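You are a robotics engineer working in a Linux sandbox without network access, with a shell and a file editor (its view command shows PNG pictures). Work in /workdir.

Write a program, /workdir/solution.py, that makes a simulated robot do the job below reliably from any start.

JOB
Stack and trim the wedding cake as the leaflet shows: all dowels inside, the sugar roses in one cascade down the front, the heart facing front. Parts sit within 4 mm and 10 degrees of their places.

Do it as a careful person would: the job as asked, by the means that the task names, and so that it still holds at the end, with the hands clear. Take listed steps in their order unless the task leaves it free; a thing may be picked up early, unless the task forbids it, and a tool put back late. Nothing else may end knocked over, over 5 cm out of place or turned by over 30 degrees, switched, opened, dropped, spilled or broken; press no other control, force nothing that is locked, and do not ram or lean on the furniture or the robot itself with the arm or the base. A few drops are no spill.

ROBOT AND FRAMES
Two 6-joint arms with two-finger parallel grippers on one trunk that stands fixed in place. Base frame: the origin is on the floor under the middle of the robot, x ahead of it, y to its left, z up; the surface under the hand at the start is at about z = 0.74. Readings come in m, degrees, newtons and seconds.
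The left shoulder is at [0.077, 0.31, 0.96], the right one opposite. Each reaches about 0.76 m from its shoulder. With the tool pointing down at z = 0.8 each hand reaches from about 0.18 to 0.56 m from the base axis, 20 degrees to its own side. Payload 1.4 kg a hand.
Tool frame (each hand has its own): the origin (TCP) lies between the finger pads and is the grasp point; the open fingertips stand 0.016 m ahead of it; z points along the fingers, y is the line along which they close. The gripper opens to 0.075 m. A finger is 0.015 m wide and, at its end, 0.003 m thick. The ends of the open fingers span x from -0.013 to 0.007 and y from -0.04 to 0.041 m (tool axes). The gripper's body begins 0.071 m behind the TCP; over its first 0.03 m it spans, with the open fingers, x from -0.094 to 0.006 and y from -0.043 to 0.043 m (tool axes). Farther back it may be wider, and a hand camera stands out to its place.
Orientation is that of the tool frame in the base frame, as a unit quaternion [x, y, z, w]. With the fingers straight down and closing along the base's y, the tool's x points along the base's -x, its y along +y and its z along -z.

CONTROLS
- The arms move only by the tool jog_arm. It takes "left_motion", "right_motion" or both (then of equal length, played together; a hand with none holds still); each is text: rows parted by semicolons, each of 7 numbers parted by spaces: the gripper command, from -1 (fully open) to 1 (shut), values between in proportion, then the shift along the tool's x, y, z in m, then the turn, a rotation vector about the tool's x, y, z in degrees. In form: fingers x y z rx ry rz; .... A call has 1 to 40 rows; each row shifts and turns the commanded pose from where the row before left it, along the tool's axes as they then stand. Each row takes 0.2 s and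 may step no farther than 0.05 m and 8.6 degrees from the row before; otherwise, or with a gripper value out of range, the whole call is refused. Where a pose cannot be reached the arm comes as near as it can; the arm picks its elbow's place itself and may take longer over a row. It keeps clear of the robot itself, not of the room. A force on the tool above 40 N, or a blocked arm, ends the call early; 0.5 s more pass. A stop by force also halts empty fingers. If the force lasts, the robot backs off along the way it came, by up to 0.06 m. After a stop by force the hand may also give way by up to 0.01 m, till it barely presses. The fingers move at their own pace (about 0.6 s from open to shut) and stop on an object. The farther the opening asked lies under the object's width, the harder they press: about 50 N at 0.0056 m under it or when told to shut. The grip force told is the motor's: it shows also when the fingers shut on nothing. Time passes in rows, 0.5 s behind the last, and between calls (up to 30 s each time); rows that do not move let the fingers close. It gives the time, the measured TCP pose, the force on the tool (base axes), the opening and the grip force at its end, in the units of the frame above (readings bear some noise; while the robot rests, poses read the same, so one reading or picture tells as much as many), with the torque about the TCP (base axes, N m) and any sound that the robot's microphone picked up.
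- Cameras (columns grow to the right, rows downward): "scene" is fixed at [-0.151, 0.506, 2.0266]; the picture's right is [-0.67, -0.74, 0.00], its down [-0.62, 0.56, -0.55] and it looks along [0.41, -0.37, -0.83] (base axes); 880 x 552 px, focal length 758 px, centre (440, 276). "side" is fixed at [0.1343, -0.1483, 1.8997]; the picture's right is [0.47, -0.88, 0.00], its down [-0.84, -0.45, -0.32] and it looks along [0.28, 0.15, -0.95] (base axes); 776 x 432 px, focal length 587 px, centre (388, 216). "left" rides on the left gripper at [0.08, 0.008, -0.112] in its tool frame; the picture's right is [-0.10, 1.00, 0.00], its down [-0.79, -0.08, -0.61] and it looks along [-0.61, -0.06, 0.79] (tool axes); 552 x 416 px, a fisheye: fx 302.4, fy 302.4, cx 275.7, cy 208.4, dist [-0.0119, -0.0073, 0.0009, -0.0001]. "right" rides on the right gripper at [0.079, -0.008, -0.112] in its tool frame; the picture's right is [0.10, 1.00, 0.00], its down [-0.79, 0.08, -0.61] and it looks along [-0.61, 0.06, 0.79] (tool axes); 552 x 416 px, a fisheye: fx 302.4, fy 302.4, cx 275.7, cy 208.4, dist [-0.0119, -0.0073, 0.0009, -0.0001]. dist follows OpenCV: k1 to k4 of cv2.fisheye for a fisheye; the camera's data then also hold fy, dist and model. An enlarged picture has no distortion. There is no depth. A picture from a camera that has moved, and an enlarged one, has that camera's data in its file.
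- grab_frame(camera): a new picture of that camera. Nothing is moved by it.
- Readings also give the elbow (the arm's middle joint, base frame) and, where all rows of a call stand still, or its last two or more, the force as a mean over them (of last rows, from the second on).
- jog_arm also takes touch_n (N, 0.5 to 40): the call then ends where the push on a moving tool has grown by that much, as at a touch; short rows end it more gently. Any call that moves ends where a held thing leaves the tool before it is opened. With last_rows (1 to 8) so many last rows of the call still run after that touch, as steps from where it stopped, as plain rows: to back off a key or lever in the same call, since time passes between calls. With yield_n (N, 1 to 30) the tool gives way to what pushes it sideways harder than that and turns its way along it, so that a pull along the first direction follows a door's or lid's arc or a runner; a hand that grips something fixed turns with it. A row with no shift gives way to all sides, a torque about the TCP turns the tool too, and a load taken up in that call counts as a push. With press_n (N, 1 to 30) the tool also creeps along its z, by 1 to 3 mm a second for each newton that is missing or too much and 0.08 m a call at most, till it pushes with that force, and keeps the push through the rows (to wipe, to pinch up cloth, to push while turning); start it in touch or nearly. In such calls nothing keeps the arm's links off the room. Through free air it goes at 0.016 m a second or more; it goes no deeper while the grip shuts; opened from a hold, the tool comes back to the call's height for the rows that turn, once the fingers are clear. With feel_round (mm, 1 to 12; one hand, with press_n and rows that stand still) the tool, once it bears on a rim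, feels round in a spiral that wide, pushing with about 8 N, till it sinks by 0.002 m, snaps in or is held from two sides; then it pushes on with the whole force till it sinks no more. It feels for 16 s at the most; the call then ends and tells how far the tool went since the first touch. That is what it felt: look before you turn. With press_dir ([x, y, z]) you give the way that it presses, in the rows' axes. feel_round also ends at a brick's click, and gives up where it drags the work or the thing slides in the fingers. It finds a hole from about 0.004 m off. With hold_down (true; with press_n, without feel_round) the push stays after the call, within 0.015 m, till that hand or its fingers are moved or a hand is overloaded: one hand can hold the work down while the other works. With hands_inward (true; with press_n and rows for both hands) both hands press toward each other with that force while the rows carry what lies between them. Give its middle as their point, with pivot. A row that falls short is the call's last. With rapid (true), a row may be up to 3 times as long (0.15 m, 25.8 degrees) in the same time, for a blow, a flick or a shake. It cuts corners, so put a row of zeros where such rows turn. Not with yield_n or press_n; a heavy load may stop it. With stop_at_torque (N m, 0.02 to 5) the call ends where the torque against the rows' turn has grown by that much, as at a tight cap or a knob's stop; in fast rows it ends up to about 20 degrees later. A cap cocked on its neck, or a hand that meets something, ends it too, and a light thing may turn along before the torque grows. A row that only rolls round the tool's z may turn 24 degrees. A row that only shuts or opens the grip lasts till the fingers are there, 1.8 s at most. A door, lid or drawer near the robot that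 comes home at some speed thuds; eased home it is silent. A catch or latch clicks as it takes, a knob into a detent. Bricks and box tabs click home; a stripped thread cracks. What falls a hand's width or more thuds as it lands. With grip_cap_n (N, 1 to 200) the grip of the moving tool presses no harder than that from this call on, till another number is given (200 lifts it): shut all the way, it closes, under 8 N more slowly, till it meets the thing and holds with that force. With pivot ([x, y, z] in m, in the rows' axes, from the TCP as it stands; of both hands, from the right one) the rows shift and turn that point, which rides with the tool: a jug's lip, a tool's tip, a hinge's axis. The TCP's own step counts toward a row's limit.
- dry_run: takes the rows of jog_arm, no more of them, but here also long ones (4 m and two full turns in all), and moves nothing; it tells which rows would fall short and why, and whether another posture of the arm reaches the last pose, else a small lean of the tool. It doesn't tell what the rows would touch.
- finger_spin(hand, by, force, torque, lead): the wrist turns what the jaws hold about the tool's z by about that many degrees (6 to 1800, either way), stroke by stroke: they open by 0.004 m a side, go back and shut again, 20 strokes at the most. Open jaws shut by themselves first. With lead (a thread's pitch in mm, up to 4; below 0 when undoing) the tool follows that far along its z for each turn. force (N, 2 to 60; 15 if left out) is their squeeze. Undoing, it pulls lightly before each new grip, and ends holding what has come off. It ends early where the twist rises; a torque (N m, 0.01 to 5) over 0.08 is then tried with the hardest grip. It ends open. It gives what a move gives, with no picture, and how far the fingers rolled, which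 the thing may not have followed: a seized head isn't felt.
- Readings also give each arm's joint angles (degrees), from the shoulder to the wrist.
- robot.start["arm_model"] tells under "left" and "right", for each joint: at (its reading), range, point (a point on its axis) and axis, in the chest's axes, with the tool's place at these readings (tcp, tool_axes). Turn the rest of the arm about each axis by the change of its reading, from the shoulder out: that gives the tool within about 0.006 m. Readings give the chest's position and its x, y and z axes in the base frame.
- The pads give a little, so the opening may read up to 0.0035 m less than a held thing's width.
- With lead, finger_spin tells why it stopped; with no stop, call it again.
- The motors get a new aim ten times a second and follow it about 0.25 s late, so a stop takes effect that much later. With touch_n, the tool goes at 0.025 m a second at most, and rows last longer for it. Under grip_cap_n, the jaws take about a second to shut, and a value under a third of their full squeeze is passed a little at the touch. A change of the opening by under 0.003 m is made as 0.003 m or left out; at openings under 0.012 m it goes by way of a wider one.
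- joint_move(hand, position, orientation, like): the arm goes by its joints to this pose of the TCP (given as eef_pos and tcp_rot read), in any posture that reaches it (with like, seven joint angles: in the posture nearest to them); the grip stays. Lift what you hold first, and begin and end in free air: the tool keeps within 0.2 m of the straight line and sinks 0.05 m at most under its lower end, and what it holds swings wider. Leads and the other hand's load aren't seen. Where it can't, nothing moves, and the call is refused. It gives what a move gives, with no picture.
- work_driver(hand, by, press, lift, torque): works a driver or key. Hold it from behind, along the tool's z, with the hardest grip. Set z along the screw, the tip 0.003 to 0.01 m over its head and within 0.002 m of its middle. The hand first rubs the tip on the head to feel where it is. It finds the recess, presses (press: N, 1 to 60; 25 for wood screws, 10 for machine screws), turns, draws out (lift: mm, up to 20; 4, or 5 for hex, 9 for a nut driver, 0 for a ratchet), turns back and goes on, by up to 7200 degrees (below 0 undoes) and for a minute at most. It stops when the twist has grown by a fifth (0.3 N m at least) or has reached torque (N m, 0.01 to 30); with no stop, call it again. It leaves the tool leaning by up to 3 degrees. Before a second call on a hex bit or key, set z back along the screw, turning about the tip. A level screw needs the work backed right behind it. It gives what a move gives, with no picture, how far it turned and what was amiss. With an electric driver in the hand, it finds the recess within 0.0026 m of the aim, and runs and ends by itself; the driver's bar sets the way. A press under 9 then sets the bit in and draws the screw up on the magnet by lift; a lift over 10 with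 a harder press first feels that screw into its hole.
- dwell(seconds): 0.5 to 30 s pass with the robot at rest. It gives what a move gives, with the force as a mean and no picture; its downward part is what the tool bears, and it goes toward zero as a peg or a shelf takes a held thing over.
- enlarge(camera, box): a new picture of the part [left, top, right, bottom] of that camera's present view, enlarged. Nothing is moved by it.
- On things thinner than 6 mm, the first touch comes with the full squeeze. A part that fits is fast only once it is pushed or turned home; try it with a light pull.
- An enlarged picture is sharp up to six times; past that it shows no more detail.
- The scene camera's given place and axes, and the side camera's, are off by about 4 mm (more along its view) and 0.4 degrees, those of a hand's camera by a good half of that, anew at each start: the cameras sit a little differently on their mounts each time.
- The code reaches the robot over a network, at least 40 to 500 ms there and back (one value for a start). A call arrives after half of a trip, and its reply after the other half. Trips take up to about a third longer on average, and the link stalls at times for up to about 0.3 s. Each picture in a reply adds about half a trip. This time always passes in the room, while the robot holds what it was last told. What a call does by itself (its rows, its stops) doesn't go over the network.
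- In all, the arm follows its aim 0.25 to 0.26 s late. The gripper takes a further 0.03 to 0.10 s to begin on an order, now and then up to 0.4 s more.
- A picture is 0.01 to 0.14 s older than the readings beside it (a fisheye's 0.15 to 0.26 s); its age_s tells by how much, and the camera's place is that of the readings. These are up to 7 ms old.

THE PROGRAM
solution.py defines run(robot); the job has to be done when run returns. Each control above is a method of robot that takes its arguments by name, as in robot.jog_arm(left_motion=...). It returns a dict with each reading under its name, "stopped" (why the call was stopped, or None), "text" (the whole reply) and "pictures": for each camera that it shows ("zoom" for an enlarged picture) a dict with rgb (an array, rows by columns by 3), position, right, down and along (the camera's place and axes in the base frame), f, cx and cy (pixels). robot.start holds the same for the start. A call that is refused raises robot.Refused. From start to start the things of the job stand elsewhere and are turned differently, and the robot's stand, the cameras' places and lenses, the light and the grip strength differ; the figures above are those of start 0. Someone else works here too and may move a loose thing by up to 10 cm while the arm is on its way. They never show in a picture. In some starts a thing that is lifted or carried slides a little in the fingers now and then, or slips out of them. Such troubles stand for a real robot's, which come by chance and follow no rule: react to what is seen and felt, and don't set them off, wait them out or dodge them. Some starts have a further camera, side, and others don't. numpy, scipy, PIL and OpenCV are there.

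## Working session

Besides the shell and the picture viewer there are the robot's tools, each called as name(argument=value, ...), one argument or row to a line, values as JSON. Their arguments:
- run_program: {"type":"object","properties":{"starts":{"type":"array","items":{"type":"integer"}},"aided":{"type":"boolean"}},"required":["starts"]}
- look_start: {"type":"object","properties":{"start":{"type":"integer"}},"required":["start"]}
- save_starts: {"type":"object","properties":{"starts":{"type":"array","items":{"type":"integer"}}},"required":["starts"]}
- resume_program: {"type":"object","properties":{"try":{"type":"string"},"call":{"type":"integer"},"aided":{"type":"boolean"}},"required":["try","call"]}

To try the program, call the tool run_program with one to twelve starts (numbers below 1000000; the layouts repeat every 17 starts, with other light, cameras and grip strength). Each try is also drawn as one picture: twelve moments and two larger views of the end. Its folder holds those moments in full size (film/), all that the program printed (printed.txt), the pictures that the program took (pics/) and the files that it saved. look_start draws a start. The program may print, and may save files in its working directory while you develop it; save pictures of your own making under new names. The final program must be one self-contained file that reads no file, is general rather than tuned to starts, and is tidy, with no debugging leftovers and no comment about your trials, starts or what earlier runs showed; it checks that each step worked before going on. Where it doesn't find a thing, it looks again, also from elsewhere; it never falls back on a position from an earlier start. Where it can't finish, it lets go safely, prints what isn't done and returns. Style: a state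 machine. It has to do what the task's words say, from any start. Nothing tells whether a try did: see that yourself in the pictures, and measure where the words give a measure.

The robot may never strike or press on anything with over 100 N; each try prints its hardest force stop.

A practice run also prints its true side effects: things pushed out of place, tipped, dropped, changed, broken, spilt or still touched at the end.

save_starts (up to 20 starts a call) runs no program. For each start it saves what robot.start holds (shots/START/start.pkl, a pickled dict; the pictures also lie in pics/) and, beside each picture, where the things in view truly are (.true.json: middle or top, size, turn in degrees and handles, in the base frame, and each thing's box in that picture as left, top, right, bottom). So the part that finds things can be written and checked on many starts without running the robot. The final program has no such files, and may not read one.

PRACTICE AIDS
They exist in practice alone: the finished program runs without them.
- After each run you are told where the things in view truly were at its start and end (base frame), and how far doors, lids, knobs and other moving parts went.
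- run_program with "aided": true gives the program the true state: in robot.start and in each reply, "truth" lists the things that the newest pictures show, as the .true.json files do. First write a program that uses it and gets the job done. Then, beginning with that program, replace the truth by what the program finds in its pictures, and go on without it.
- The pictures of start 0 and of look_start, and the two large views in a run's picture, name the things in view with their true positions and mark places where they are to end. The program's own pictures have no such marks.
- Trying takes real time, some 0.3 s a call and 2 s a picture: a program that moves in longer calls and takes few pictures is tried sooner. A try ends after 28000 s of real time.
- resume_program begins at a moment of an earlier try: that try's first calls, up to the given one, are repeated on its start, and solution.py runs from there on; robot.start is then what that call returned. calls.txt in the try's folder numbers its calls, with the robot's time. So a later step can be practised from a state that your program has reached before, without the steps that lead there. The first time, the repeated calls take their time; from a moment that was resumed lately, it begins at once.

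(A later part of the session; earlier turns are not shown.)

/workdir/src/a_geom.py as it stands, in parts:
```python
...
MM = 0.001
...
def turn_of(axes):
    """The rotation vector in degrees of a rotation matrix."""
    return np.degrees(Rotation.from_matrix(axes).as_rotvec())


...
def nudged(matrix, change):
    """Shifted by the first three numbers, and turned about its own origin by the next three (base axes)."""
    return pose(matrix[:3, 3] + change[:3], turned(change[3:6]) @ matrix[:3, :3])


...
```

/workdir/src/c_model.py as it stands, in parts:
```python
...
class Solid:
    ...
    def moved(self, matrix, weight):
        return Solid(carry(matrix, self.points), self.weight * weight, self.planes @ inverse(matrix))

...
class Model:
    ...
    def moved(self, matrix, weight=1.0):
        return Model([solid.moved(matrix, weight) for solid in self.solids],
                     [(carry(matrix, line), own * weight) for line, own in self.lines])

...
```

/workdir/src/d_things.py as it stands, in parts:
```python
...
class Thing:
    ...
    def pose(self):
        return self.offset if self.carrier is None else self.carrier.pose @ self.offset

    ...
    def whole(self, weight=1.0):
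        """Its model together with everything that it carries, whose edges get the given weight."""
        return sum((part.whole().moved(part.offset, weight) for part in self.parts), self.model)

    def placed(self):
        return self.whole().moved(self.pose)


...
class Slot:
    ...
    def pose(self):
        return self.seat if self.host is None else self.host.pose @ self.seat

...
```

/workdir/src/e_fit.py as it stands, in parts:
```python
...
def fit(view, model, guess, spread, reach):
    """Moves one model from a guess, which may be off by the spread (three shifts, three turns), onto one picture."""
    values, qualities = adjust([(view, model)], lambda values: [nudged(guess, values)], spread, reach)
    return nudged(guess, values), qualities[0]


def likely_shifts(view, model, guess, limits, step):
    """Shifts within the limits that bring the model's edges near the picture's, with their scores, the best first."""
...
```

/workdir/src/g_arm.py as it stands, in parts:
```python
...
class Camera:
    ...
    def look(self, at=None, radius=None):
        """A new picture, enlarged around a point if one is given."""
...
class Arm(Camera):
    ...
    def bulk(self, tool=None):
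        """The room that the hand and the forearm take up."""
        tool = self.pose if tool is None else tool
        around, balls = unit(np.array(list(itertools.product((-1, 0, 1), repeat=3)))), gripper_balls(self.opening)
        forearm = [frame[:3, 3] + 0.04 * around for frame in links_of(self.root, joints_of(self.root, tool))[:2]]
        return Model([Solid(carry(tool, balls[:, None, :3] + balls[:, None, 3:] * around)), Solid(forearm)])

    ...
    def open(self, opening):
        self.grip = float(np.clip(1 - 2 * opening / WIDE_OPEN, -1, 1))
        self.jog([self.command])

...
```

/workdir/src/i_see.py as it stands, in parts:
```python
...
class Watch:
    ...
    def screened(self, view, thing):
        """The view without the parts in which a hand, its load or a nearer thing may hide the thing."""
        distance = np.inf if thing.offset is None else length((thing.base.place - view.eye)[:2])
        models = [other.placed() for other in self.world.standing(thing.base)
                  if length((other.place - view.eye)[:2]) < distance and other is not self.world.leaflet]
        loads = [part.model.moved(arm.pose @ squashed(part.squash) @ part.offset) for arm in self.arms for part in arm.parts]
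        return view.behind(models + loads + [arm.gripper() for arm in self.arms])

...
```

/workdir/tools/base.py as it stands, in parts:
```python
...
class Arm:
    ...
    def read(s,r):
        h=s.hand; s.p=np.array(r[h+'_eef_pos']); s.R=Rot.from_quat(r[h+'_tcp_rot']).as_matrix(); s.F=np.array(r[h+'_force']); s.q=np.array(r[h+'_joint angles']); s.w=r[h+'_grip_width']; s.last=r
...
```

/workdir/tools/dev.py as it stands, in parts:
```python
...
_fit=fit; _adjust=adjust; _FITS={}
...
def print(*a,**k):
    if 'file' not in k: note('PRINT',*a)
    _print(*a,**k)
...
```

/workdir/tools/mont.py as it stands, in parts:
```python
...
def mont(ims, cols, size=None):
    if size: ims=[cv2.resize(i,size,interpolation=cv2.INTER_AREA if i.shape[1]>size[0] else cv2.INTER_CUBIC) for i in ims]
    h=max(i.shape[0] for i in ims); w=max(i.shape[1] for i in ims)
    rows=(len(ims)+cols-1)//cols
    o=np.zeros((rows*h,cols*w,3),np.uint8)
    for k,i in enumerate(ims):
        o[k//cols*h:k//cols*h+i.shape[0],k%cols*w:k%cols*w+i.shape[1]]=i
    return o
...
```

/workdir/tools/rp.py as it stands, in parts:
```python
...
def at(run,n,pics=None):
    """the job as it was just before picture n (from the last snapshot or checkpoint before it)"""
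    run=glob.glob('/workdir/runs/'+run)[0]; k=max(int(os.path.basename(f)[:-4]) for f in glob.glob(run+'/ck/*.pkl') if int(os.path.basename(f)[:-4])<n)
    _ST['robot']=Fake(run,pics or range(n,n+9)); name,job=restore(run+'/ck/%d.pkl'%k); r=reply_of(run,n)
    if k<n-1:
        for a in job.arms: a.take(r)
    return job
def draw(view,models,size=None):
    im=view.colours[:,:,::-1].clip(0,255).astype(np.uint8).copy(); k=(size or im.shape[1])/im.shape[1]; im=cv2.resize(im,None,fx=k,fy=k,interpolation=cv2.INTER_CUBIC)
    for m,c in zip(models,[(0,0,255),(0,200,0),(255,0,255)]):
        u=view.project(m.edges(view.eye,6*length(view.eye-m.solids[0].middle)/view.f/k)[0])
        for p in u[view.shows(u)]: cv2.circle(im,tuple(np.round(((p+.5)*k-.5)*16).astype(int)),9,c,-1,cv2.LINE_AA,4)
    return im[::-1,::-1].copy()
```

```bash
cd /workdir; cat src/h_plan.py src/i_see.py
```

```text
# ----------------------------------------------------------------------------------------------
# Planning: how to hold a part, and which way to go
# ----------------------------------------------------------------------------------------------
def gaps(obstacles, tools, balls, far=0.1):
    """For each tool pose, the least distance of the balls from the obstacles and the table."""
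    centres = np.einsum("...ij,nj->...ni", tools[..., :3, :3], balls[:, :3]) + tools[..., None, :3, 3]
    return (np.minimum(obstacles.clearance(centres, far), centres[..., 2] - TABLE) - balls[:, 3]).min(-1)


def eyes_of(arm, tools):
    return tools[..., :3, :3] @ arm.lens.eye + tools[..., :3, 3]


def strain(arm, tools):
    """A cost for each tool pose that grows as the joints near their limits, or the camera the shoulder."""
    joints = joints_of(arm.root, tools)
    room = np.minimum(joints - JOINT_LOW - [0, 0, 5, 0, 0, 0], JOINT_HIGH - joints).min(-1)
    by_shoulder = ramp(length((eyes_of(arm, tools) - arm.root)[..., :2]), 0.135, 0.1)
    return np.where(room > 3, 4 * ramp(room, 28, 0) ** 2 + (abs(joints[..., 5]) / 100) ** 2 + 10 * by_shoulder, np.inf)


def pose_costs(arm, obstacles, tools, opening):
    """Strain and nearness to the obstacles, for tool poses whose last axis runs along one short move."""
    cost = strain(arm, tools).max(-1)
    possible = np.isfinite(cost)
    gap = gaps(obstacles, tools[possible], gripper_balls(opening)).min(-1, initial=1)
    cost[possible] += np.where(gap > 0.002, 4 * ramp(gap, 0.016, 0) ** 2, np.inf)
    return cost


def shade(obstacles, point, eyes):
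    """From 0 to 1: how much the obstacles stand between each eye and a point on a surface."""
    sight = point + unit(eyes - point)[..., None, :] * np.arange(0.024, 0.14, 0.005)[:, None]
    return ramp(obstacles.clearance(sight).min(-1), 0.005, 0)


Plan = namedtuple("Plan", "cost arm part slot grasp spin")
LEANS = np.arange(16, 73, 4)


def plan_move(world, arm, part, slot):
    """The best way for this arm to hold the part, and the turn about its own axis with which it lands in the slot."""
    hold, obstacles = part.hold, world.obstacles(part)
    headings = np.array(hold.headings)
    grasps = np.array([[hand_pose(polar(-hold.short, heading, hold.height), heading, lean) for heading in headings] for lean in LEANS])
    pick = pose_costs(arm, obstacles, np.stack([raised(part.pose @ grasps, height) for height in (0, 0.03)], -3), hold.opening)
    tools = np.stack([raised(slot.pose @ grasps, height) for height in (slot.let_go, slot.depth, slot.depth + 0.01)], -3)
    place = pose_costs(arm, obstacles, tools, hold.width + 0.01)
    if slot.is_hole:
        place += 3 * shade(obstacles, slot.mouth, eyes_of(arm, tools[:, :, 1]))
    spins = headings - headings[:, None]
    total = (pick + world.whim(pick.shape))[:, :, None] + (place + world.whim(place.shape))[:, None] + (((LEANS - hold.lean) / 18) ** 2)[:, None, None]
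    total = np.where(spins % part.period == 0, total, np.inf)
    lean, start, end = np.unravel_index(total.argmin(), total.shape)
    return Plan(total.min(), arm, part, slot, grasps[lean, start], spins[start, end])


def best_move(world, arms, parts, slot):
    return min((plan_move(world, arm, part, slot) for arm in arms for part in parts), key=lambda plan: plan.cost)


def free_spots(world, part):
    """Upright poses on the table for the part, place by place, beginning where it is."""
    obstacles = world.obstacles(part)
    grid = np.array([(x, y, TABLE + 0.015) for x in np.arange(0.26, 0.55, 0.07) for y in np.arange(-0.42, 0.43, 0.07)])
    grid = grid[obstacles.clearance(grid, 0.2) > length(part.footprint[0][:, :2]).max() + 0.045]
    for x, y, _ in [part.place, *grid[np.argsort(length(grid - part.place))]]:
        yield [Slot(part.name, None, upright([x, y, TABLE + part.rise], yaw)) for yaw in range(0, part.period, 15)]


def plan_detour(world, arms, part, slot, stops, limit):
    """The first leg of a way by a stop from which the part can be taken up better, or None.

    stops: groups of slots, the most welcome first. The search ends when a way costs less than half the limit.
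    """
    home, best = (part.offset, part.carrier), None
    for extra, group in enumerate(stops):
        for stop in group:
            part.put(stop.seat, stop.host)
            onward = best_move(world, arms, [part], slot).cost + 0.03 * extra
            part.put(*home)
            if onward < limit:
                first = best_move(world, arms, [part], stop)
                if onward + first.cost < limit:
                    best, limit = first, onward + first.cost
        if best is not None and limit < 1 + 0.2 * extra:
            break
    return best


def plan_posts(world, arm, slot, holder, tool):
    """Poses, the best first, from which this arm's camera sees the slot from the side while the other hand works there."""
    options = [(heading, distance, *slant) for heading in ANY_HEADING for distance in (0.24, 0.27, 0.3, 0.33, 0.36, 0.4)
               for slant in ((35, 32), (45, 23), (52, 20))]
    headings, distances, leans, slopes = np.array(options).T
    eyes = slot.mouth + polar(-distances, headings, distances * np.tan(np.radians(slopes)))
    tools = np.array([hand_pose(eye, heading, lean) @ pose(-arm.lens.eye) for eye, heading, lean in zip(eyes, headings, leans)])
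    heading, obstacles, balls = heading_and_lean(tool)[0], world.obstacles(), gripper_balls(WIDE_OPEN)
    aside = wrap(heading - headings) * np.sign(arm.root[1])
    cost = strain(arm, tools) + ((aside - 85) / 25) ** 2 + 8 * abs(distances - 0.3) + ((leans - 43) / 12) ** 2 + world.whim(len(tools))
    tools, eyes, cost = (values[cost < 15] for values in (tools, eyes, cost))
    hand = holder.bulk() + holder.bulk(tool) + holder.bulk(pose(polar(-0.05, heading, 0.04)) @ tool)
    cost += 8 * shade(obstacles, slot.mouth + 0.002 * UP, eyes) + 20 * ramp(gaps(obstacles, tools, balls), 0.045, 0.01)
    cost += 8 * ramp(gaps(hand, tools, balls, 0.14), 0.07, 0.0)
    note('post', np.sort(cost)[:4], np.array(heading_and_lean(tools[cost.argmin()])))
    return tools[np.argsort(cost)[:15]]


def within_reach(arm, tool):
    """The tool pose, drawn in toward the shoulder as far as the arm needs."""
    inward = unit((arm.root - tool[:3, 3]) * [1, 1, 0])
    options = np.array([pose(distance * inward) @ tool for distance in np.arange(0, 0.25, 0.01)])
    return options[np.argmax(joints_of(arm.root, options)[:, 2] > 38)]


def plan_standoff(arm, goal, obstacles):
    """A pose near the goal with room for the error of an arm that has not yet seen where it is."""
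    shifts = np.array([polar(aside, heading, up) for aside in (0, 0.02, 0.04, 0.07) for heading in range(0, 360, 45) for up in (0, 0.02, 0.04)])
    tools = np.array([pose(shift) @ goal for shift in shifts])
    cost = np.minimum(strain(arm, tools), 20) / 2 + 10 * ramp(gaps(obstacles, tools, arm.balls()), 0.026, 0) + 25 * length(shifts)
    return tools[cost.argmin()]


def plan_retreat(arm, obstacles):
    """A short straight way out from between the things, within the plane of the fingers."""
    heading = heading_and_lean(arm.pose)[0]
    ways = [polar(-np.cos(slope), heading, np.sin(slope)) for slope in np.radians([60, 90, 35, 10])]
    tools = np.array([[pose(distance * way) @ arm.pose for distance in (0.02, 0.04, 0.06)] for way in ways])
    cost = np.minimum(strain(arm, tools).max(1), 20) + 5 * ramp(gaps(obstacles, tools, arm.balls()), 0.02, -0.005).sum(1)
    return tools[cost.argmin(), -1]


def plan_route(arm, goal, obstacles, lowest=0.0):
    """Via poses that bring the hand and what it holds to the goal with the most room for the least detour."""
    start, balls = arm.pose, arm.balls()
    ends = gaps(obstacles, np.array([start, goal]), balls)
    angles = np.array([heading_and_lean(start), heading_and_lean(goal)])
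    routes = [[goal]] if abs(angles[1, 0] - angles[0, 0]) < 90 and not lowest else []
    for height in max(start[2, 3], goal[2, 3], lowest) + np.array([0, 0.03, 0.06, 0.1, 0.14, 0.19, 0.25]):
        for bulge in (0, 0.08):
            vias = []
            for share in np.linspace(0, 1, 5):
                place = start[:3, 3] + share * (goal[:3, 3] - start[:3, 3])
                place = [place[0] - bulge * (0 < share < 1), place[1], height]
                vias.append(within_reach(arm, hand_pose(place, *(angles[0] + share * (angles[1] - angles[0])))))
            routes.append([*vias, goal])

    def cost(route):
        path = np.array([step for a, b in zip([start, *route], route) for step in between(a, b, 0.015, 5)])
        away = [length(path[:, :3, 3] - end[:3, 3]) for end in (start, goal)]
        wanted = np.minimum(0.04, np.minimum(ends[0] + 0.4 * away[0], ends[1] + 0.4 * away[1]) - 0.002)
        joints = joints_of(arm.root, path)
        beyond = np.maximum(JOINT_LOW + 3 - joints, joints - JOINT_HIGH + 3).clip(0).max()
        lack = (wanted - gaps(obstacles, path, balls)).clip(0).max()
        return 60 * lack + 0.1 * beyond + length(np.diff(path[:, :3, 3], axis=0)).sum()

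    return min(routes, key=cost)


# ----------------------------------------------------------------------------------------------
# Keeping track of the things
# ----------------------------------------------------------------------------------------------
class Watch:
    """Updates the world, and the arms' corrections, from pictures."""

    def __init__(self, world, fixed, arms):
        self.world, self.fixed, self.arms = world, fixed, arms

    def screened(self, view, thing):
        """The view without the parts in which a hand, its load or a nearer thing may hide the thing."""
        distance = np.inf if thing.offset is None else length((thing.base.place - view.eye)[:2])
        models = [other.placed() for other in self.world.standing(thing.base)
                  if length((other.place - view.eye)[:2]) < distance and other is not self.world.leaflet]
        loads = [part.model.moved(arm.pose @ squashed(part.squash) @ part.offset) for arm in self.arms for part in arm.parts]
        return view.behind(models + loads + [arm.gripper() for arm in self.arms])

    def search(self, camera, view, thing, centre, span):
        """Looks for the thing around a point. Returns whether it was found."""
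        for guess in likely_poses(self.screened(view, thing), thing, centre, span, 3):
            bulk = thing.whole().bulk()
            small = bulk * view.f / length(guess[:3, 3] - view.eye) < 70
            closer = camera.look(carry(guess, thing.model.solids[0].middle), 1.5 * bulk) if small else view
            placed, quality = best_pose(self.screened(closer, thing), thing, guess, camera.slack)
            if quality > thing.sure and tilt_of(placed) < 3 * camera.slack[1] + 1:
                self.accept(camera, closer, thing, placed)
                return True
        return False

    def accept(self, camera, view, thing, placed):
        """Things stand upright on the table: any tilt or wrong height in what a hand's camera sees is the arm's."""
        eye = carry(camera.pose, camera.lens.eye)
        axis = np.cross(placed[:3, 2], UP)
        level = pose(eye) @ pose(axes=turned(unit(axis) * tilt_of(placed))) @ pose(-eye)
        level = raised(level, TABLE + thing.rise - (level @ placed)[2, 3])
        seen = level @ placed
        if camera in self.arms:
            camera.correct(level)
        if thing.offset is not None:
            turn = yaw_of(seen) - yaw_of(thing.pose)
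            seen = seen @ upright((0, 0, 0), wrap(turn, thing.period) - turn)
            usual = length(seen[:3, 3] - thing.place) < 0.035 and abs(wrap(turn)) < 8
            if thing is self.world.large and camera in self.arms and usual:
                camera.correct(thing.pose @ inverse(seen))
                return
        thing.put(upright(seen[:3, 3], yaw_of(seen)))
        if thing is self.world.block:
            view = copy.copy(view)
            view.move(level)
            self.sort_roses(view)

    def survey(self, things, cameras):
        """Looks for the things all over the table, with one camera after the other."""
        for camera in cameras:
            missing = [thing for thing in things if thing.offset is None and thing.footprint is not None]
            view = camera.look() if missing else None
            for thing in missing:
                before = camera.pose
                if self.search(camera, view, thing, (0.5, 0.0), 0.68):
                    view.move(camera.pose @ inverse(before))

    def place_leaflet(self):
        """Where no camera shows the leaflet, it counts as standing close behind the cake."""
        cake = self.world.large.place
        placed, quality = max((find_leaflet(camera.look(), self.world.leaflet, cake) for camera in self.fixed), key=lambda trial: trial[1])
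        self.world.leaflet.put(placed if quality > 0.75 else upright([cake[0] + 0.18, cake[1], TABLE]))

    def locate(self, arm, thing):
        """Finds a standing thing from where the hand is, also if it has been moved."""
        view = arm.look()
        placed, quality = seek(self.screened(view, thing), thing.whole(), [thing.pose], (0.015,) * 3 + (3,) * 3)
        if quality > thing.sure:
            self.accept(arm, view, thing, placed)
        elif not self.search(arm, view, thing, thing.place, 0.16):
            if thing is not self.world.large:
                thing.put(None)
            raise Trouble(f"the {thing.name} is not where it was")

    def register(self, arm, thing):
        """Corrects the arm's pose by a thing that it has just located."""
        placed, quality = fit(self.screened(arm.look(), thing), thing.whole(), thing.pose, (0.004,) * 3 + (1.0,) * 3, 0.005)
        if quality < 0.75 * thing.sure:
            raise Trouble(f"the {thing.name} is not in sight")
        arm.correct(thing.pose @ inverse(placed))

    def see_together(self, holder, watcher, part, slot, rough):
        """Corrects the poses of both arms, and the part's place in the fingers, by how both see it over the cake."""
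        at = (part.foot + slot.mouth) / 2 + 0.25 * part.height * UP
        radius = max(0.7 * part.height, 0.05, 1.7 * part.radius) + 0.6 * length(part.foot - slot.mouth) + 0.015 * rough
        views = [holder.look() if part.weight else holder.look(at, radius), watcher.look(at, radius)]
        bare = [view.behind([arm.gripper() for arm in self.arms], 0.001) for view in views]
        cake, tool, axis = self.world.cake_around(slot.host), holder.pose, pose(slot.host.place)
        spread = (0.004,) * 3 + (2.0,) * 3 if rough else (0.002,) * 3 + (0.7,) * 3

        def settle(grip):
            held = part.model.moved(part.offset)
            sights = [(view.behind([held.moved(tool @ grip)], 0.003 if rough else 0.001), cake) for view in bare]
            sights += [(view, held + cake.moved(inverse(tool @ grip), 0)) for view in bare]

            def changes(values):
                hand = axis @ upright((0, 0, 0), values[19]) @ inverse(axis) @ nudged(tool, values) @ inverse(tool)
                return hand, nudged(axis, values[6:]) @ inverse(axis), nudged(grip, values[12:]) @ squashed(1 + values[18])

            def place(values):
                hand, eye, grasp = changes(values)
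                return [inverse(hand), inverse(eye), tool @ grasp, inverse(eye) @ hand @ tool @ grasp]

            slip = (0.0015, 0.0005, 0.0015, 1, 3, 1, 0.02 if part.weight else 1e-6)
            values, qualities = adjust(sights, place, (*spread, 0.002, 0.002, 0.002, 0.3, 0.3, 2, *slip, 2), 0.008 if rough else 0.004)
            return qualities, changes(values)

        qualities, found = settle(squashed(part.squash))
        if qualities[3] < 0.7:
            side = copy.copy(bare[1])
            side.move(inverse(tool))
            pivots = [pose(axes=turned([0, angle, 0])) @ squashed(part.squash) for angle in (0, -6, 6, -12, 12, -20, 20, -30, 30)]
            trial = settle(seek(side, part.model.moved(part.offset), pivots, (0.008, 0.0005, 0.008, 1, 5, 1))[0])
            note('SEEK', qualities * 10, trial[0] * 10)
            if trial[0].sum() > qualities.sum() + 0.15:
                qualities, found = trial
        _ST['both'] = qualities, found  # note(
        if qualities[:2].min() < 0.35 or qualities[3] < 0.6 * part.sure or qualities[2] < (0.1 if rough else 0.3):
            raise Trouble(f"the {part.name} is not seen over the cake")
        holder.correct(found[0])
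        watcher.correct(found[1])
        part.squash = length(found[2][:3, 1])
        part.put(found[2] @ squashed(1 / part.squash) @ part.offset, holder)

    def height_in(self, arms, part, slot):
        """How high a part that was let go stands over its seat. A dowel that is all the way in does not show."""
        cake = self.world.large
        for arm in arms:
            view = arm.look(slot.mouth, max(0.06, 1.7 * part.radius))
            view.move(cake.pose @ inverse(fit(self.screened(view, cake), cake.whole(), cake.pose, (0.002,) * 3 + (0.3,) * 3, 0.004)[0]))
            view, trials = view.behind([arm.gripper() for arm in self.arms]), []
            for height in np.arange(0, slot.depth + 0.004, 0.004):
                guess = raised(slot.pose, height)
                model = part.model + slot.host.model.moved(inverse(guess) @ slot.host.pose, 0)
                trials.append(fit(view, model, guess, (0.0005, 0.0005, 0.002, 0.5, 0.5, 2), 0.003))
            placed, quality = max(trials, key=lambda trial: trial[1])
            note('heights', np.array([t[1] for t in trials[:9]]) * 10, 'best %.2f at %.1f yaw %.1f' % (quality, 1000 * (placed[2, 3] - slot.pose[2, 3]), wrap(yaw_of(placed) - yaw_of(slot.pose))))
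            height = placed[2, 3] - slot.pose[2, 3]
            if quality > (0.85 if height > 0.003 else 0.5) * part.sure:
                return height
            if "dowel" in part.name:
                return 0.0
        note('UNSEEN')
        return 0.0

    def sort_roses(self, view):
        """Names the roses in the flower block by their colour; the two that look most so are pink."""
        roses = self.world.roses
        for rose in set(roses) & set(self.world.block.parts):
            spots = carry(rose.pose, lathe([(3, 40), (6, 39)], sides=6))
            rose.pinkness += np.mean((view.likeness("pink", spots) - view.likeness("blue", spots)) * view.shows(view.project(spots)))
        for rank, rose in enumerate(sorted(roses, key=lambda rose: -rose.pinkness)):
            rose.name = "pink rose" if rank < 2 else "blue rose"
```

```bash
cd /workdir; cat src/j_work.py; cat tools/dev.py tools/rp.py
```

```text
# ----------------------------------------------------------------------------------------------
# The work
# ----------------------------------------------------------------------------------------------
MOST_SETBACKS = 6    # for one step of the leaflet
LOOKOUTS = [(0.27, 0.2, 1.12, -10, 15), (0.27, 0.44, 1.06, 20, 15), (0.2, 0.3, 1.08, -35, 0), (0.45, 0.36, 1.08, -45, 15)]


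class Job:
    """A state machine: each state is a method that does one step, checks it and returns the next state."""

    def __init__(self, robot):
        self.robot, self.world = robot, World()
        self.arms = [Arm(robot, "left"), Arm(robot, "right")]
        fixed = [Camera(robot, name) for name in ("scene", "side") if name in robot.start["pictures"]]
        self.watch = Watch(self.world, fixed, self.arms)
        self.todo = self.world.leaflet_steps()
        self.arm = self.part = self.slot = self.grasp = self.spin = self.origin = None
        self.entries = 0

    def run(self, state):
        while state is not None:
            try:
                state = state()
            except (Trouble, self.robot.Refused) as trouble:
                print(f"In step '{state.__name__}': {trouble}.")
                self.world.setbacks += 1
                over = self.world.setbacks - MOST_SETBACKS
                state = self.recover if over <= 0 else self.give_up if over <= 2 else self.report

    # Moves

    def other(self, arm):
        return self.arms[1 - self.arms.index(arm)]

    def obstacles(self, arm):
        other = self.other(arm)
        return sum((part.placed() for part in other.parts), self.world.obstacles() + other.bulk())

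    @staticmethod
    def move(arm, *goals, **options):
        """Returns whether the arm went all the way."""
        stopped = arm.go(*goals, **options) or ""
        for part in arm.parts:
            if arm.opening < 0.5 * part.hold.width:
                arm.release(None)
                raise Trouble(f"the {part.name} has slipped out of the fingers")
        if "force" in stopped or "block" in stopped:
            raise Trouble(f"the {arm.name} arm has met something")
        return not stopped

    def travel(self, arm, goal, pace=0.035, lowest=0.0):
        for _ in range(3):
            if self.move(arm, *plan_route(arm, goal, self.obstacles(arm), lowest), pace=pace):
                return
        raise Trouble(f"the {arm.name} arm does not get there")

    def near(self, arm, goal):
        self.travel(arm, plan_standoff(arm, goal, self.obstacles(arm)))

    def hover(self, arm, x, y, z, heading, lean, lowest=0.0):
        """Goes to a pose that is given for the left hand, and mirrored for the right."""
        side = np.sign(arm.root[1])
        goal = hand_pose([x, y * side, z], heading * side, lean)
        if length(goal[:3, 3] - arm.pose[:3, 3]) > 0.02 or abs(heading_and_lean(arm.pose)[0] - heading * side) > 10:
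            self.travel(arm, goal, lowest=lowest)

    def rest(self, arm, lowest=0.0):
        self.hover(arm, 0.27, 0.44, 1.04, -25, 15, lowest)

    def rest_both(self, lowest=0.0):
        """The hand that is less far out makes way first."""
        for arm in sorted(self.arms, key=lambda arm: length((arm.pose[:3, 3] - arm.root)[:2])):
            self.rest(arm, lowest)

    def post(self, watcher):
        """Brings the free hand to where it sees the slot from the side."""
        watcher.open(WIDE_OPEN)
        for goal in plan_posts(self.world, watcher, self.slot, self.arm, self.tool_over(self.slot.depth)):
            route = plan_route(watcher, goal, self.obstacles(watcher))
            if watcher.can_go(*route):
                self.move(watcher, *route, pace=0.035)
                return
        raise Trouble(f"the {watcher.name} arm has no place to watch from")

    def retreat(self, arm):
        self.move(arm, plan_retreat(arm, self.obstacles(arm)), pace=0.015)

    def tool_over(self, height):
        """The tool pose that holds the part so high over its seat."""
        return raised(self.slot.pose @ upright((0, 0, 0), self.spin), height) @ inverse(self.part.offset)

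    def steer(self, height, **options):
        """Brings the part's foot so high over the slot's mouth; a small turn is not worth the play that it stirs up."""
        goal = self.tool_over(self.slot.depth + height)
        if length(turn_of(goal[:3, :3].T @ self.arm.pose[:3, :3])) < 2.2:
            goal = pose(self.slot.mouth + height * UP - self.part.foot) @ self.arm.pose
        self.move(self.arm, goal, **options)

    def miss(self, rough=False):
        """Looks with both hands how far the part's foot is from the slot's mouth."""
        part, slot = self.part, self.slot
        self.watch.see_together(self.arm, self.other(self.arm), part, slot, rough)
        miss = part.foot - slot.mouth
        note('miss', miss * 1000, 'tilt %.1f yaw %.1f' % (tilt_of(part.pose), wrap(yaw_of(part.pose) - yaw_of(slot.pose) - self.spin)))
        return miss

    def squeeze(self):
        """Closes the fingers; on a soft part they press harder step by step, till it gives as much as it can without a dent."""
        arm, hold = self.arm, self.part.hold
        for force in np.arange(hold.force, hold.force + 8, 0.7):
            arm.close(force)
            if not self.part.weight:
                return
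            arm.wait(1)
            if arm.opening < hold.width + 0.0001:
                return

    # States

    def prepare(self):
        """Finds the cameras' places on the hands, and takes a first look before anything moves."""
        for arm in self.arms:
            arm.calibrate()
        self.watch.survey(self.world.unknown(), [*self.watch.fixed, *self.arms])
        return self.survey

    def survey(self):
        """Looks for the things whose place is not known, if need be from several places."""
        world, watch = self.world, self.watch
        self.rest_both(1.02)
        watch.survey(world.unknown(), [*watch.fixed, *self.arms])
        for lookout, arm in itertools.product(LOOKOUTS, self.arms):
            if world.unknown():
                self.hover(arm, *lookout, lowest=1.06)
                watch.survey(world.unknown(), [arm, *watch.fixed])
                self.rest(arm, 1.06)
        if world.unknown():
            raise Trouble("not found: " + ", ".join(thing.name for thing in world.unknown()))
        if world.leaflet.offset is None:
            watch.place_leaflet()
        return self.choose

    def choose(self):
        """Picks the part, the arm and the grasp for the leaflet's next step."""
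        if not self.todo:
            return self.finish
        world, slot = self.world, self.todo[0]
        plan = best_move(world, self.arms, world.spare(slot.kind), slot)
        if plan.cost > 3 and "dowel" not in slot.kind:
            alike = [later for later in self.todo[1:] if (later.kind, later.host) == (slot.kind, slot.host)]
            stops = [alike] if slot.is_hole else free_spots(world, plan.part)
            plan = plan_detour(world, self.arms, plan.part, slot, stops, min(plan.cost - 1.5, 20)) or plan
        if np.isinf(plan.cost):
            raise Trouble(f"no arm can bring the {slot}")
        cost, self.arm, self.part, self.slot, self.grasp, self.spin = plan
        note('plan', self.slot.kind, self.slot is slot, self.arm.name, '%.1f' % cost, np.array(heading_and_lean(self.part.pose @ self.grasp)), self.spin)
        return self.approach

    def approach(self):
        """Brings the hand near the part, and looks whether it is still where it was."""
        arm, part = self.arm, self.part
        self.rest(self.other(arm))
        expected = part.pose
        self.near(arm, raised(part.pose @ self.grasp, part.height - part.rise - part.hold.height + 0.045))
        self.watch.locate(arm, part.base)
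        moved = length(part.place - expected[:3, 3]) > 0.025 or abs(wrap(yaw_of(part.pose) - yaw_of(expected))) > 12
        return self.choose if moved or part.name != self.slot.kind else self.grip

    def grip(self):
        """Brings the fingers around the part under the eye of their camera, closes them and lifts."""
        arm, part = self.arm, self.part
        goal = part.pose @ self.grasp
        arm.open(part.hold.opening)
        self.travel(arm, raised(goal, 0.025), 0.02)
        self.watch.register(arm, part.base)
        for tries, height in enumerate((0.007, 0, 0, 0, 0, 0, 0, 0, 0)):
            self.move(arm, raised(goal, height), pace=0.01)
            self.watch.register(arm, part.base)
            miss = (inverse(goal) @ arm.pose)[:3, 3]
            note('grasp miss', miss * 1000)
            if np.all(abs(miss) < np.array([0.002, 0.0013, 0.002]) + 0.0002 * tries):
                break
        else:
            raise Trouble(f"the fingers do not get around the {part.name}")
        self.squeeze()
        if arm.opening < 0.7 * part.hold.width:
            raise Trouble(f"the fingers have missed the {part.name}")
        self.origin = Slot(part.name, None, part.pose)
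        offset = inverse(arm.pose) @ part.pose
        offset[1, 3] -= (offset @ self.grasp)[1, 3]
        arm.hold(part, offset)
        self.move(arm, raised(arm.pose, 0.012 if self.slot.host is None else 0.03), pace=0.01, free=False)
        return self.set_down if self.slot.host is None else self.carry

    def set_down(self):
        """Stands the part on the table, turned so that it can be taken up better."""
        arm = self.arm
        if length(self.slot.pose[:3, 3] - self.part.place) > 0.03:
            self.travel(arm, self.tool_over(0.02))
        else:
            turn = heading_and_lean(self.tool_over(0))[0] - heading_and_lean(arm.pose)[0]
            self.move(arm, *[self.part.pose @ upright((0, 0, 0), share * turn) @ inverse(self.part.offset) for share in (1 / 3, 2 / 3)],
                      self.tool_over(0.012))
        arm.load = 0.0
        self.move(arm, self.tool_over(-0.002), pace=0.005, free=False)
        return self.release

    def carry(self):
        """Brings the part over its slot, and the other hand to where it sees that from the side."""
        arm, watcher, slot = self.arm, self.other(self.arm), self.slot
        self.rest(watcher)
        self.near(arm, self.tool_over(slot.depth + 0.025))
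        self.watch.locate(arm, self.world.large)
        self.post(watcher)
        self.watch.locate(watcher, self.world.large)
        self.miss(rough=True)
        self.travel(arm, self.tool_over(slot.depth + 0.012), 0.015)
        self.miss(rough=True)
        self.entries = 0
        return self.align

    def align(self):
        """Steers till the part's foot is seen just over the mouth."""
        for tries in range(12):
            self.steer(0.004, pace=0.006)
            miss = self.miss()
            if length(miss[:2]) < (0.0008 if self.slot.is_hole else 0.001) + 0.0001 * tries and miss[2] < 0.007:
                return self.enter
        raise Trouble(f"the {self.part.name} does not come to rest over its place")

    def enter(self):
        """Lowers the part a little way, and looks whether it goes in."""
        way_in = min(0.008, self.slot.depth - self.slot.let_go)
        self.steer(-way_in, pace=0.004, free=False)
        miss = self.miss()
        if self.part.weight and miss[2] < 0.0005 and length(miss[:2]) < 0.0018:
            return self.release
        if miss[2] < -0.4 * way_in and length(miss[:2]) < 0.0015 + 0.2 * way_in:
            return self.seat
        self.entries += 1
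        if self.entries > 4:
            raise Trouble(f"the {self.part.name} does not go in")
        self.steer(0.008, pace=0.006, free=False)
        self.miss()
        return self.align

    def seat(self):
        """Lowers the part till the hole or the peg guides it for good."""
        slot = self.slot
        self.steer(slot.let_go - slot.depth, pace=0.005, free=False)
        if self.part.foot[2] > slot.mouth[2] - 0.5 * (slot.depth - slot.let_go):
            raise Trouble(f"the {self.part.name} sticks")
        return self.release

    def release(self):
        """Opens the fingers, on a tier gently so that it slides down its peg, and draws the hand back."""
        arm, part, slot = self.arm, self.part, self.slot
        if part.weight and slot.host is not None:
            arm.open(arm.opening + 0.0005)
        arm.open(max(part.hold.width + 0.009, 0.03) if slot.is_hole else part.hold.opening)
        arm.release(slot.seat, slot.host)
        self.retreat(arm)
        return self.check

    def check(self):
        """Looks whether the part has come to rest on its seat. If it stands too high, it is set anew."""
        arm, part, slot = self.arm, self.part, self.slot
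        if slot.host is None:
            self.watch.locate(arm, part)
            return self.choose
        height = self.watch.height_in([self.other(arm), arm], part, slot)
        self.rest(self.other(arm))
        if height > 0.003:
            part.put(raised(slot.seat, height), slot.host)
            raise Trouble(f"the {part.name} stands {height / MM:.0f} mm too high")
        if slot is self.todo[0]:
            self.todo.pop(0)
            part.done, self.world.setbacks = True, 0
        return self.choose

    def recover(self):
        """Goes on with the part if it is still held; else clears the hand and looks around anew."""
        arm, part, slot = self.arm, self.part, self.slot
        if arm is not None and arm.parts:
            height = 0.012 if slot.host is None else np.clip(slot.mouth[2] + 0.02 - part.foot[2], 0.005, 0.05)
            self.move(arm, raised(arm.pose, height), pace=0.01, free=False)
            return self.set_down if slot.host is None else self.carry
        if arm is not None:
            arm.open(max(arm.opening, part.hold.opening))
            self.retreat(arm)
            self.arm = None
        return self.survey

    def give_up(self):
        """Takes a part that is still held back to where it came from."""
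        arm = self.arm
        if arm is not None and arm.parts:
            self.slot, self.spin = self.origin, 0
            self.move(arm, raised(arm.pose, 0.04), pace=0.01, free=False)
            self.set_down()
            self.release()
        return self.finish

    def finish(self):
        self.rest_both()
        return self.report

    def report(self):
        print("Not done: " + ", ".join(map(str, self.todo)) + "." if self.todo else "The cake is finished.")


def run(robot):
    job = Job(robot)
    job.run(job.prepare)
# ---- development logging (not part of the final program)
import os, pickle, time as _time
np.set_printoptions(precision=1, suppress=True, linewidth=220)
_TXT=open('texts.txt','w'); _LOG=open('log.txt','w'); _ST={'t':0,'n':0,'pic':0,'robot':None}; _MOVES=[]
def note(*a): print('[%3d %5.0f]'%(_ST['n'],_ST['t']),*a,file=_LOG,flush=True)
class _Robot:
    def __init__(s,r): s._r=r; s.start=r.start; s.Refused=r.Refused
    def __getattr__(s,k):
        f=getattr(s._r,k)
        def g(**kw):
            o=f(**kw); _ST['n']+=1; _ST['t']=o.get('time',_ST['t'])
            if k not in('enlarge','grab_frame'): print(_ST['n'],k,repr(o.get('stopped')),o.get('text','').replace('\n',' // '),file=_TXT,flush=True)
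            if o.get('stopped'): note('STOP',o['stopped'][:110])
            for w in ('thud','click','crack'):
                if w in o.get('text',''): note('SOUND',[l for l in o['text'].split('\n') if w in l])
            if 'truth' in o: _ST['truth']=o['truth']
            if k in('jog_arm','dwell'): _ST['last']=o
            return o
        return g
_fit=fit; _adjust=adjust; _FITS={}
def adjust(sights,place,spread,reach):
    v,Q=_adjust(sights,place,spread,reach)
    for (view,model),T,q in zip(sights,place(v),Q):
        eye=carry(inverse(T),view.eye); X=model.edges(eye,5*length(eye-model.solids[0].middle)/view.f)[0]
        if len(X):
            u=view.project(carry(T,X)); _FITS.setdefault(getattr(view,'n',0),[]).append((q,u[view.shows(u)].astype(np.float16),len(sights)))
    return v,Q
def fit(view,model,guess,spread,reach):
    T,q=_fit(view,model,guess,spread,reach)
    _ST['fit']=(q,(T[:3,3]-guess[:3,3])*1000,turn_of(unit(T[:3,:3].T).T@unit(guess[:3,:3].T))); return T,q
_look=Camera.look
def _l(c,*a):
    v=_look(c,*a); v.n=_ST['n']; return v
Camera.look=_l
def _wrap(cls,name,fmt,static=False):
    f=getattr(cls,name)
    def g(*a,**k):
        try: r=f(*a,**k)
        except Trouble as e: note(name,'TROUBLE',e,*(_F() if name!='see_together' else [_ST['both'][0]*10])); raise
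        m=fmt(r,*a,**k)
        if m is not None: note(name,*m)
        return r
    setattr(cls,name,staticmethod(g) if static else g)
_F=lambda:('q %.2f'%_ST['fit'][0],_ST['fit'][1],_ST['fit'][2])
_wrap(Watch,'locate',lambda r,s,a,t:(a.name,t.name,*_F(),'at',t.place*1000,'%.1f'%yaw_of(t.pose),'corr',a.shift*1000,turn_of(a.twist)))
_wrap(Watch,'search',lambda r,s,c,v,t,*a:(c.name,t.name,(t.place*1000,round(yaw_of(t.pose))) if r else None,'q %.2f'%_ST.get('fit',[0])[0]))
_wrap(Watch,'register',lambda r,s,a,t:(a.name,t.name,*_F()))
_wrap(Watch,'see_together',lambda r,s,h,w,p,*k:('q',(_ST['both'][0]*100).astype(int),'sq %.3f'%p.squash,'off',(inverse(p.offset)[:3,3])*1000,'lean %.1f'%(180-tilt_of(p.offset)),'H',turn_of(_ST['both'][1][0][:3,:3])))
_wrap(Arm,'close',lambda r,a,f:(a.name,'w %.1f'%(a.opening*1000),_ST['last'][a.name+'_finger_force']))
_go=Arm.go
def _g(a,*goals,**k):
    q0=joints_of(a.root,a.reading); r=_go(a,*goals,**k); e=inverse(goals[-1])@a.pose
    _MOVES.append((a.name,_ST['n'],q0,joints_of(a.root,a.as_read(goals[-1])),joints_of(a.root,a.command),joints_of(a.root,a.reading),[p.name for p in a.parts],k.get('free',True),r,a.load,a.root))
    note('  go',a.name,len(goals),goals[-1][:3,3]*1000,np.array(heading_and_lean(goals[-1])),'err',(a.pose[:3,3]-goals[-1][:3,3])*1000,'%.1f'%length(turn_of(e[:3,:3])),'w %.1f'%(a.opening*1000),*(['F',np.array(_ST['last'][a.name+'_force'])] if not k.get('free',True) else [])); return r
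Arm.go=_g
import sys,types,glob
_M=types.ModuleType('sol'); sys.modules['sol']=_M
for _c in (View,Solid,Model,Thing,Slot,World,Camera,Arm,Watch,Job,Hold,Plan): _c.__module__='sol'; setattr(_M,_c.__name__,_c)
View.__getstate__=lambda s:{**s.__dict__,'colours':None,'hidden':None}
View.__copy__=lambda s:(lambda v:(v.__dict__.update(s.__dict__),v)[1])(View.__new__(View))
class _P(pickle.Pickler):
    def persistent_id(s,o): return 'robot' if isinstance(o,_Robot) else None
class _U(pickle.Unpickler):
    def persistent_load(s,i): return _ST['robot']
os.makedirs('ck',exist_ok=True)
def _state(name):
    f=getattr(Job,name)
    def g(job,*a):
        note('=====',name); _ST['job']=job
        with open('ck/%d.pkl'%_ST['n'],'wb') as o: _P(o).dump((name,job))
        return f(job,*a)
    g.__name__=name; setattr(Job,name,g)
for _n in 'survey choose approach grip set_down carry align enter seat release check press recover finish give_up put_back pick_up'.split():
    if hasattr(Job,_n): _state(_n)
def _snap(name):
    f=getattr(Watch,name)
    def g(*a,**k):
        if _ST.get('job') and not os.path.exists('ck/%d.pkl'%_ST['n']):
            with open('ck/%d.pkl'%_ST['n'],'wb') as o: _P(o).dump((name,_ST['job']))
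        return f(*a,**k)
    setattr(Watch,name,g)
for _n in ('locate','see_together','height_in'): _snap(_n)
def restore(path):
    name,job=_U(open(path,'rb')).load(); W=World(); _ST['n']=int(os.path.basename(path)[:-4])
    for old,new in zip(job.world.things,W.things):
        for k,v in new.__dict__.items():
            if k not in('carrier','offset','parts','name','pinkness','squash','done') or not hasattr(old,k): setattr(old,k,v)
    steps=job.world.leaflet_steps()[-len(job.todo):] if job.todo else []
    for old,new in zip(job.todo,steps): old.__dict__.update(new.__dict__)
    for k,v in W.__dict__.items():
        if not hasattr(job.world,k): setattr(job.world,k,v)
    for k,v in Job(_ST['robot0']).__dict__.items():
        if not hasattr(job,k): setattr(job,k,v)
    job.robot=_ST['robot']
    return name,job
_print=print
def print(*a,**k):
    if 'file' not in k: note('PRINT',*a)
    _print(*a,**k)
_run=run
def run(robot):
    t0=_time.process_time(); R=_ST['robot']=_Robot(robot); _ST['robot0']=types.SimpleNamespace(start=pickle.load(open(glob.glob('/workdir/shots/*/start.pkl')[0],'rb')))
    try:
        if robot.start.get('time',0)>1:
            name,job=restore(open('/workdir/resume.txt').read().strip()); open('offset.txt','w').write(str(_ST['n']))
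            if 'experiment' in globals(): experiment(job,R)
            else: job.run(getattr(job,name))
        else: _run(R)
    finally:
        note('cpu %.0f'%(_time.process_time()-t0)); pickle.dump(_FITS,open('fits.pkl','wb')); pickle.dump(_MOVES,open('moves.pkl','wb'))
"""offline replay: job state at a checkpoint, arm readings and pictures of later calls"""
import os,sys,glob,json,re,pickle,types,cv2,numpy as np
os.makedirs('/tmp/rp',exist_ok=True); os.chdir('/tmp/rp'); sys.path.insert(0,'/workdir/tools')
exec(''.join(open(f).read() for f in sorted(glob.glob('/workdir/src/*.py')))+open('/workdir/tools/dev.py').read())
from ov import pic_files; from mont import mont
_LOG=sys.stdout if os.environ.get('V') else _LOG; print=_print
_ST['robot0']=types.SimpleNamespace(start=pickle.load(open(glob.glob('/workdir/shots/*/start.pkl')[0],'rb')))
def reply_of(run,n):
    last=None
    for l in open(run+'/texts.txt'):
        k=int(l.split()[0])
        if k>n: break
        if 'eef_pos' in l: last=l
    return {k:json.loads(v) for k,v in re.findall(r'(\w+_(?:eef_pos|tcp_rot|grip_width)): (\[[^\]]*\]|[\d.]+)',last)}
def picture(run,n):
    f=pic_files(run)[n]; d=json.load(open(f[:-4]+'.json')); d['rgb']=cv2.imread(f)[:,:,::-1]; return d
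class Fake:
    def __init__(s,run,ns): s.run,s.ns=run,list(ns); s.Refused=KeyError
    def grab_frame(s,camera): n=s.ns.pop(0); _ST['n']=n; return {'pictures':{camera:picture(s.run,n)}}
    def enlarge(s,camera,box): n=s.ns.pop(0); _ST['n']=n; return {'pictures':{'zoom':picture(s.run,n)}}
def at(run,n,pics=None):
    """the job as it was just before picture n (from the last snapshot or checkpoint before it)"""
    run=glob.glob('/workdir/runs/'+run)[0]; k=max(int(os.path.basename(f)[:-4]) for f in glob.glob(run+'/ck/*.pkl') if int(os.path.basename(f)[:-4])<n)
    _ST['robot']=Fake(run,pics or range(n,n+9)); name,job=restore(run+'/ck/%d.pkl'%k); r=reply_of(run,n)
    if k<n-1:
        for a in job.arms: a.take(r)
    return job
def draw(view,models,size=None):
    im=view.colours[:,:,::-1].clip(0,255).astype(np.uint8).copy(); k=(size or im.shape[1])/im.shape[1]; im=cv2.resize(im,None,fx=k,fy=k,interpolation=cv2.INTER_CUBIC)
    for m,c in zip(models,[(0,0,255),(0,200,0),(255,0,255)]):
        u=view.project(m.edges(view.eye,6*length(view.eye-m.solids[0].middle)/view.f/k)[0])
        for p in u[view.shows(u)]: cv2.circle(im,tuple(np.round(((p+.5)*k-.5)*16).astype(int)),9,c,-1,cv2.LINE_AA,4)
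    return im[::-1,::-1].copy()
```

```bash
cd /workdir; cat > /tmp/t2.py <<'E'
exec(open('/workdir/tools/rp.py').read())
ims=[]
for n in (187,201):
    job=at('034_start103',n); arm=job.arms[1]; W=job.world; thing=W.large
    view=arm.look(); sv=job.watch.screened(view,thing)
    model=thing.whole()
    spread=(0.015,)*3+(3,)*3
    limits = 2 * np.array(spread[:3]); step = min(limits.max() / 5, model.bulk() / 12); print(step, model.bulk())
    for s,sh in likely_shifts(sv,model,thing.pose,limits,step):
        T,q=fit(sv,model,pose(sh)@thing.pose,spread,1.6*step); print('%.2f'%s,sh*1000,'q %.2f'%q,_ST['fit'][1:])
    for reach in (0.01,0.02,0.03):
        T2,q=fit(sv,model,thing.pose,spread,reach); print(reach,'q %.2f'%q,_ST['fit'][1:])
    ims+= [draw(sv,[thing.placed(),model.moved(T2)],700)]
    print(arm.shift*1000,turn_of(arm.twist))
cv2.imwrite('/workdir/my/m1.png',mont(ims,2))
E
python /tmp/t2.py
```

```text
0.006 0.12681421367529214
0.74 [12. 12. 18.] q 0.38 (array([-2.1,  7.5, -2.7]), array([-3.1,  1.3, -0.9]))
0.72 [-6. 18. 24.] q 0.29 (array([-2.8,  2.1, -1. ]), array([-4. , -0.6,  1.7]))
0.71 [ 6. 24. 24.] q 0.32 (array([ 1.7,  0.4, -1.9]), array([-4.7, -1. ,  0.9]))
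0.71 [-24.  -6.  30.] q 0.31 (array([-4.1,  8.4, -0.4]), array([-0.3,  0.7,  0.3]))
0.71 [  6. -18.  18.] q 0.40 (array([-3. , 11.2, -3.2]), array([ 0.6, -1.6,  1.4]))
0.70 [ 30. -18.  24.] q 0.37 (array([ 0.4, -0.1,  0.6]), array([-3.1,  1.2, -0. ]))
0.01 q 0.34 (array([ 3.3, -4.3,  6.1]), array([-2.4, -0.2,  1.5]))
0.02 q 0.45 (array([ 3.7, -9.2, -6.1]), array([ 4.1, -1. ,  1.9]))
0.03 q 0.42 (array([ 3.8, -9.4, -6. ]), array([ 4.1, -0.9,  1.8]))
[ 1.8 -7.2 -9.1] [-0.4  2.3  0.9]
0.006 0.12681421367529214
0.68 [  0. -12.   6.] q 0.30 (array([ 2.7, -2.4, -0.7]), array([-1.2,  1.4, -0.1]))
0.68 [ 6. 30. 12.] q 0.21 (array([ 3.9, -5.5,  2.8]), array([0.3, 1.8, 0.8]))
0.66 [ 0. -6. 18.] q 0.28 (array([ 2.1,  0.2, -2.5]), array([ 0.9, -0.8,  1.1]))
0.65 [30. 12. 18.] q 0.25 (array([ 3.2, -0.1, -0.3]), array([0.1, 2.7, 0.1]))
0.63 [ 24. -18.  24.] q 0.22 (array([-1.7,  4.2,  0. ]), array([-1. ,  1.8, -0.5]))
0.62 [12. 24. 24.] q 0.29 (array([-3.4,  1.5, -1.7]), array([-1.7,  0.7, -0.3]))
0.01 q 0.44 (array([ 2., -6., -3.]), array([ 2.1, -1.3,  2.7]))
0.02 q 0.46 (array([ 2. , -7.7, -6.2]), array([ 4.1, -1.6,  2.4]))
0.03 q 0.46 (array([ 2. , -7.7, -6.2]), array([ 4.1, -1.6,  2.5]))
[ 1.8 -7.2 -9.1] [-0.4  2.3  0.9]
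```

View /workdir/my/m1.png

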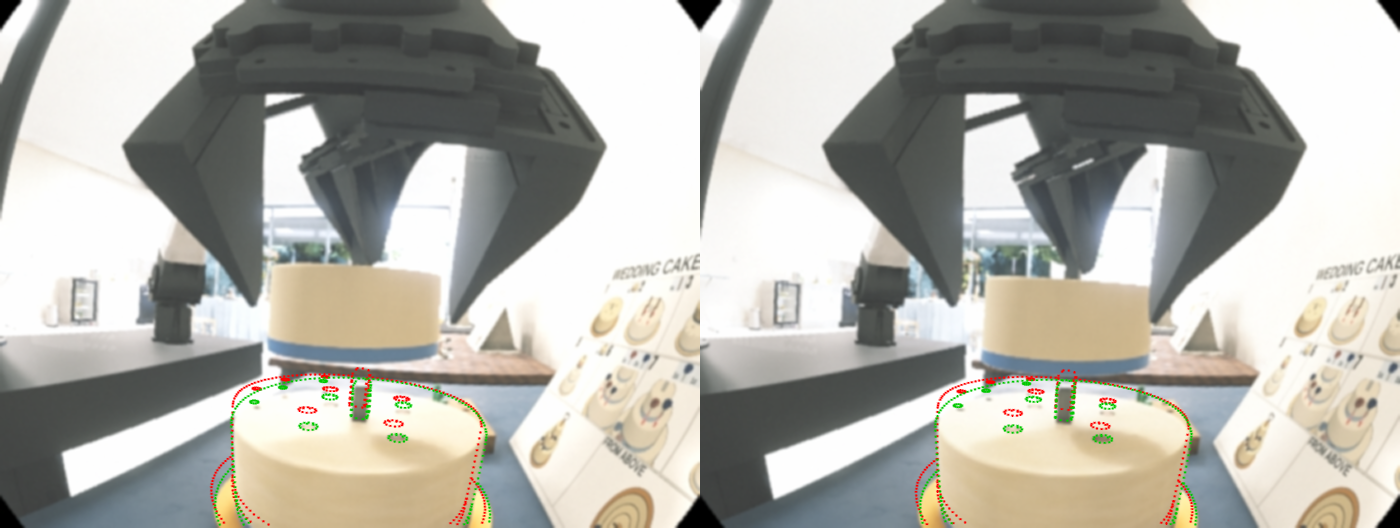

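```bash
cd /workdir; cat > /tmp/t2.py <<'E'
exec(open('/workdir/tools/rp.py').read())
import time
ims=[]
for n in (187,201):
    job=at('034_start103',n); arm=job.arms[1]; W=job.world; thing=W.large
    view=arm.look(); sv=job.watch.screened(view,thing)
    model=thing.whole()
    spread=(0.015,)*3+(3,)*3
    res=[]; t0=time.time()
    for dz in np.arange(-30,1,4):
      for dy in (-10,0,10):
        for rx in (-3,0,3):
            T,q=_fit(sv,model,nudged(thing.pose,np.array([0,dy*MM,dz*MM,rx,0,0])),spread,0.006); res.append((q,T,dz,dy,rx))
    print((time.time()-t0)/len(res))
    res.sort(key=lambda r:-r[0])
    for q,T,*a in res[:8]: print('%.2f'%q,a,(T[:3,3]-thing.place)*1000,turn_of(T[:3,:3]@thing.pose[:3,:3].T))
    im=draw(sv,[model.moved(res[0][1])],1656); ims.append(im[820:1248,450:1250])
cv2.imwrite('/workdir/my/m1.png',mont(ims,2))
E
python /tmp/t2.py
```

```text
0.012957963678571913
0.84 [np.int64(-18), 0, -3] [  3.4  -5.3 -11. ] [-1.4 -2.3  0.8]
0.83 [np.int64(-22), 10, 3] [  3.5  -5.3 -11. ] [-1.3 -2.3  0.9]
0.83 [np.int64(-14), 0, 0] [  3.4  -5.3 -11. ] [-1.3 -2.3  0.8]
0.83 [np.int64(-10), 0, -3] [  3.5  -5.3 -11. ] [-1.3 -2.3  0.8]
0.83 [np.int64(-14), 0, -3] [  3.4  -5.3 -11. ] [-1.4 -2.3  0.9]
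0.82 [np.int64(-22), 10, -3] [  3.4  -5.3 -11.1] [-1.4 -2.3  0.9]
0.82 [np.int64(-18), 0, 3] [  3.5  -5.3 -11. ] [-1.3 -2.3  0.9]
0.81 [np.int64(-18), 0, 0] [  3.4  -5.3 -11. ] [-1.3 -2.3  0.9]
0.012814240323172675
0.85 [np.int64(-18), 0, -3] [  1.7  -3.9 -11.1] [-1.5 -2.3  1.3]
0.85 [np.int64(-10), 0, 0] [  1.8  -3.9 -11.1] [-1.4 -2.3  1.2]
0.85 [np.int64(-14), 0, 3] [  1.8  -3.9 -11.1] [-1.4 -2.3  1.2]
0.85 [np.int64(-14), 10, -3] [  1.8  -3.8 -11.1] [-1.5 -2.3  1.2]
0.84 [np.int64(-18), 0, 0] [  1.8  -3.9 -11.1] [-1.5 -2.3  1.2]
0.84 [np.int64(-14), 0, 0] [  1.8  -3.9 -11.1] [-1.5 -2.3  1.2]
0.84 [np.int64(-10), 0, -3] [  1.8  -3.9 -11.1] [-1.5 -2.3  1.2]
0.84 [np.int64(-14), 10, 0] [  1.8  -3.8 -11.1] [-1.4 -2.3  1.2]
```

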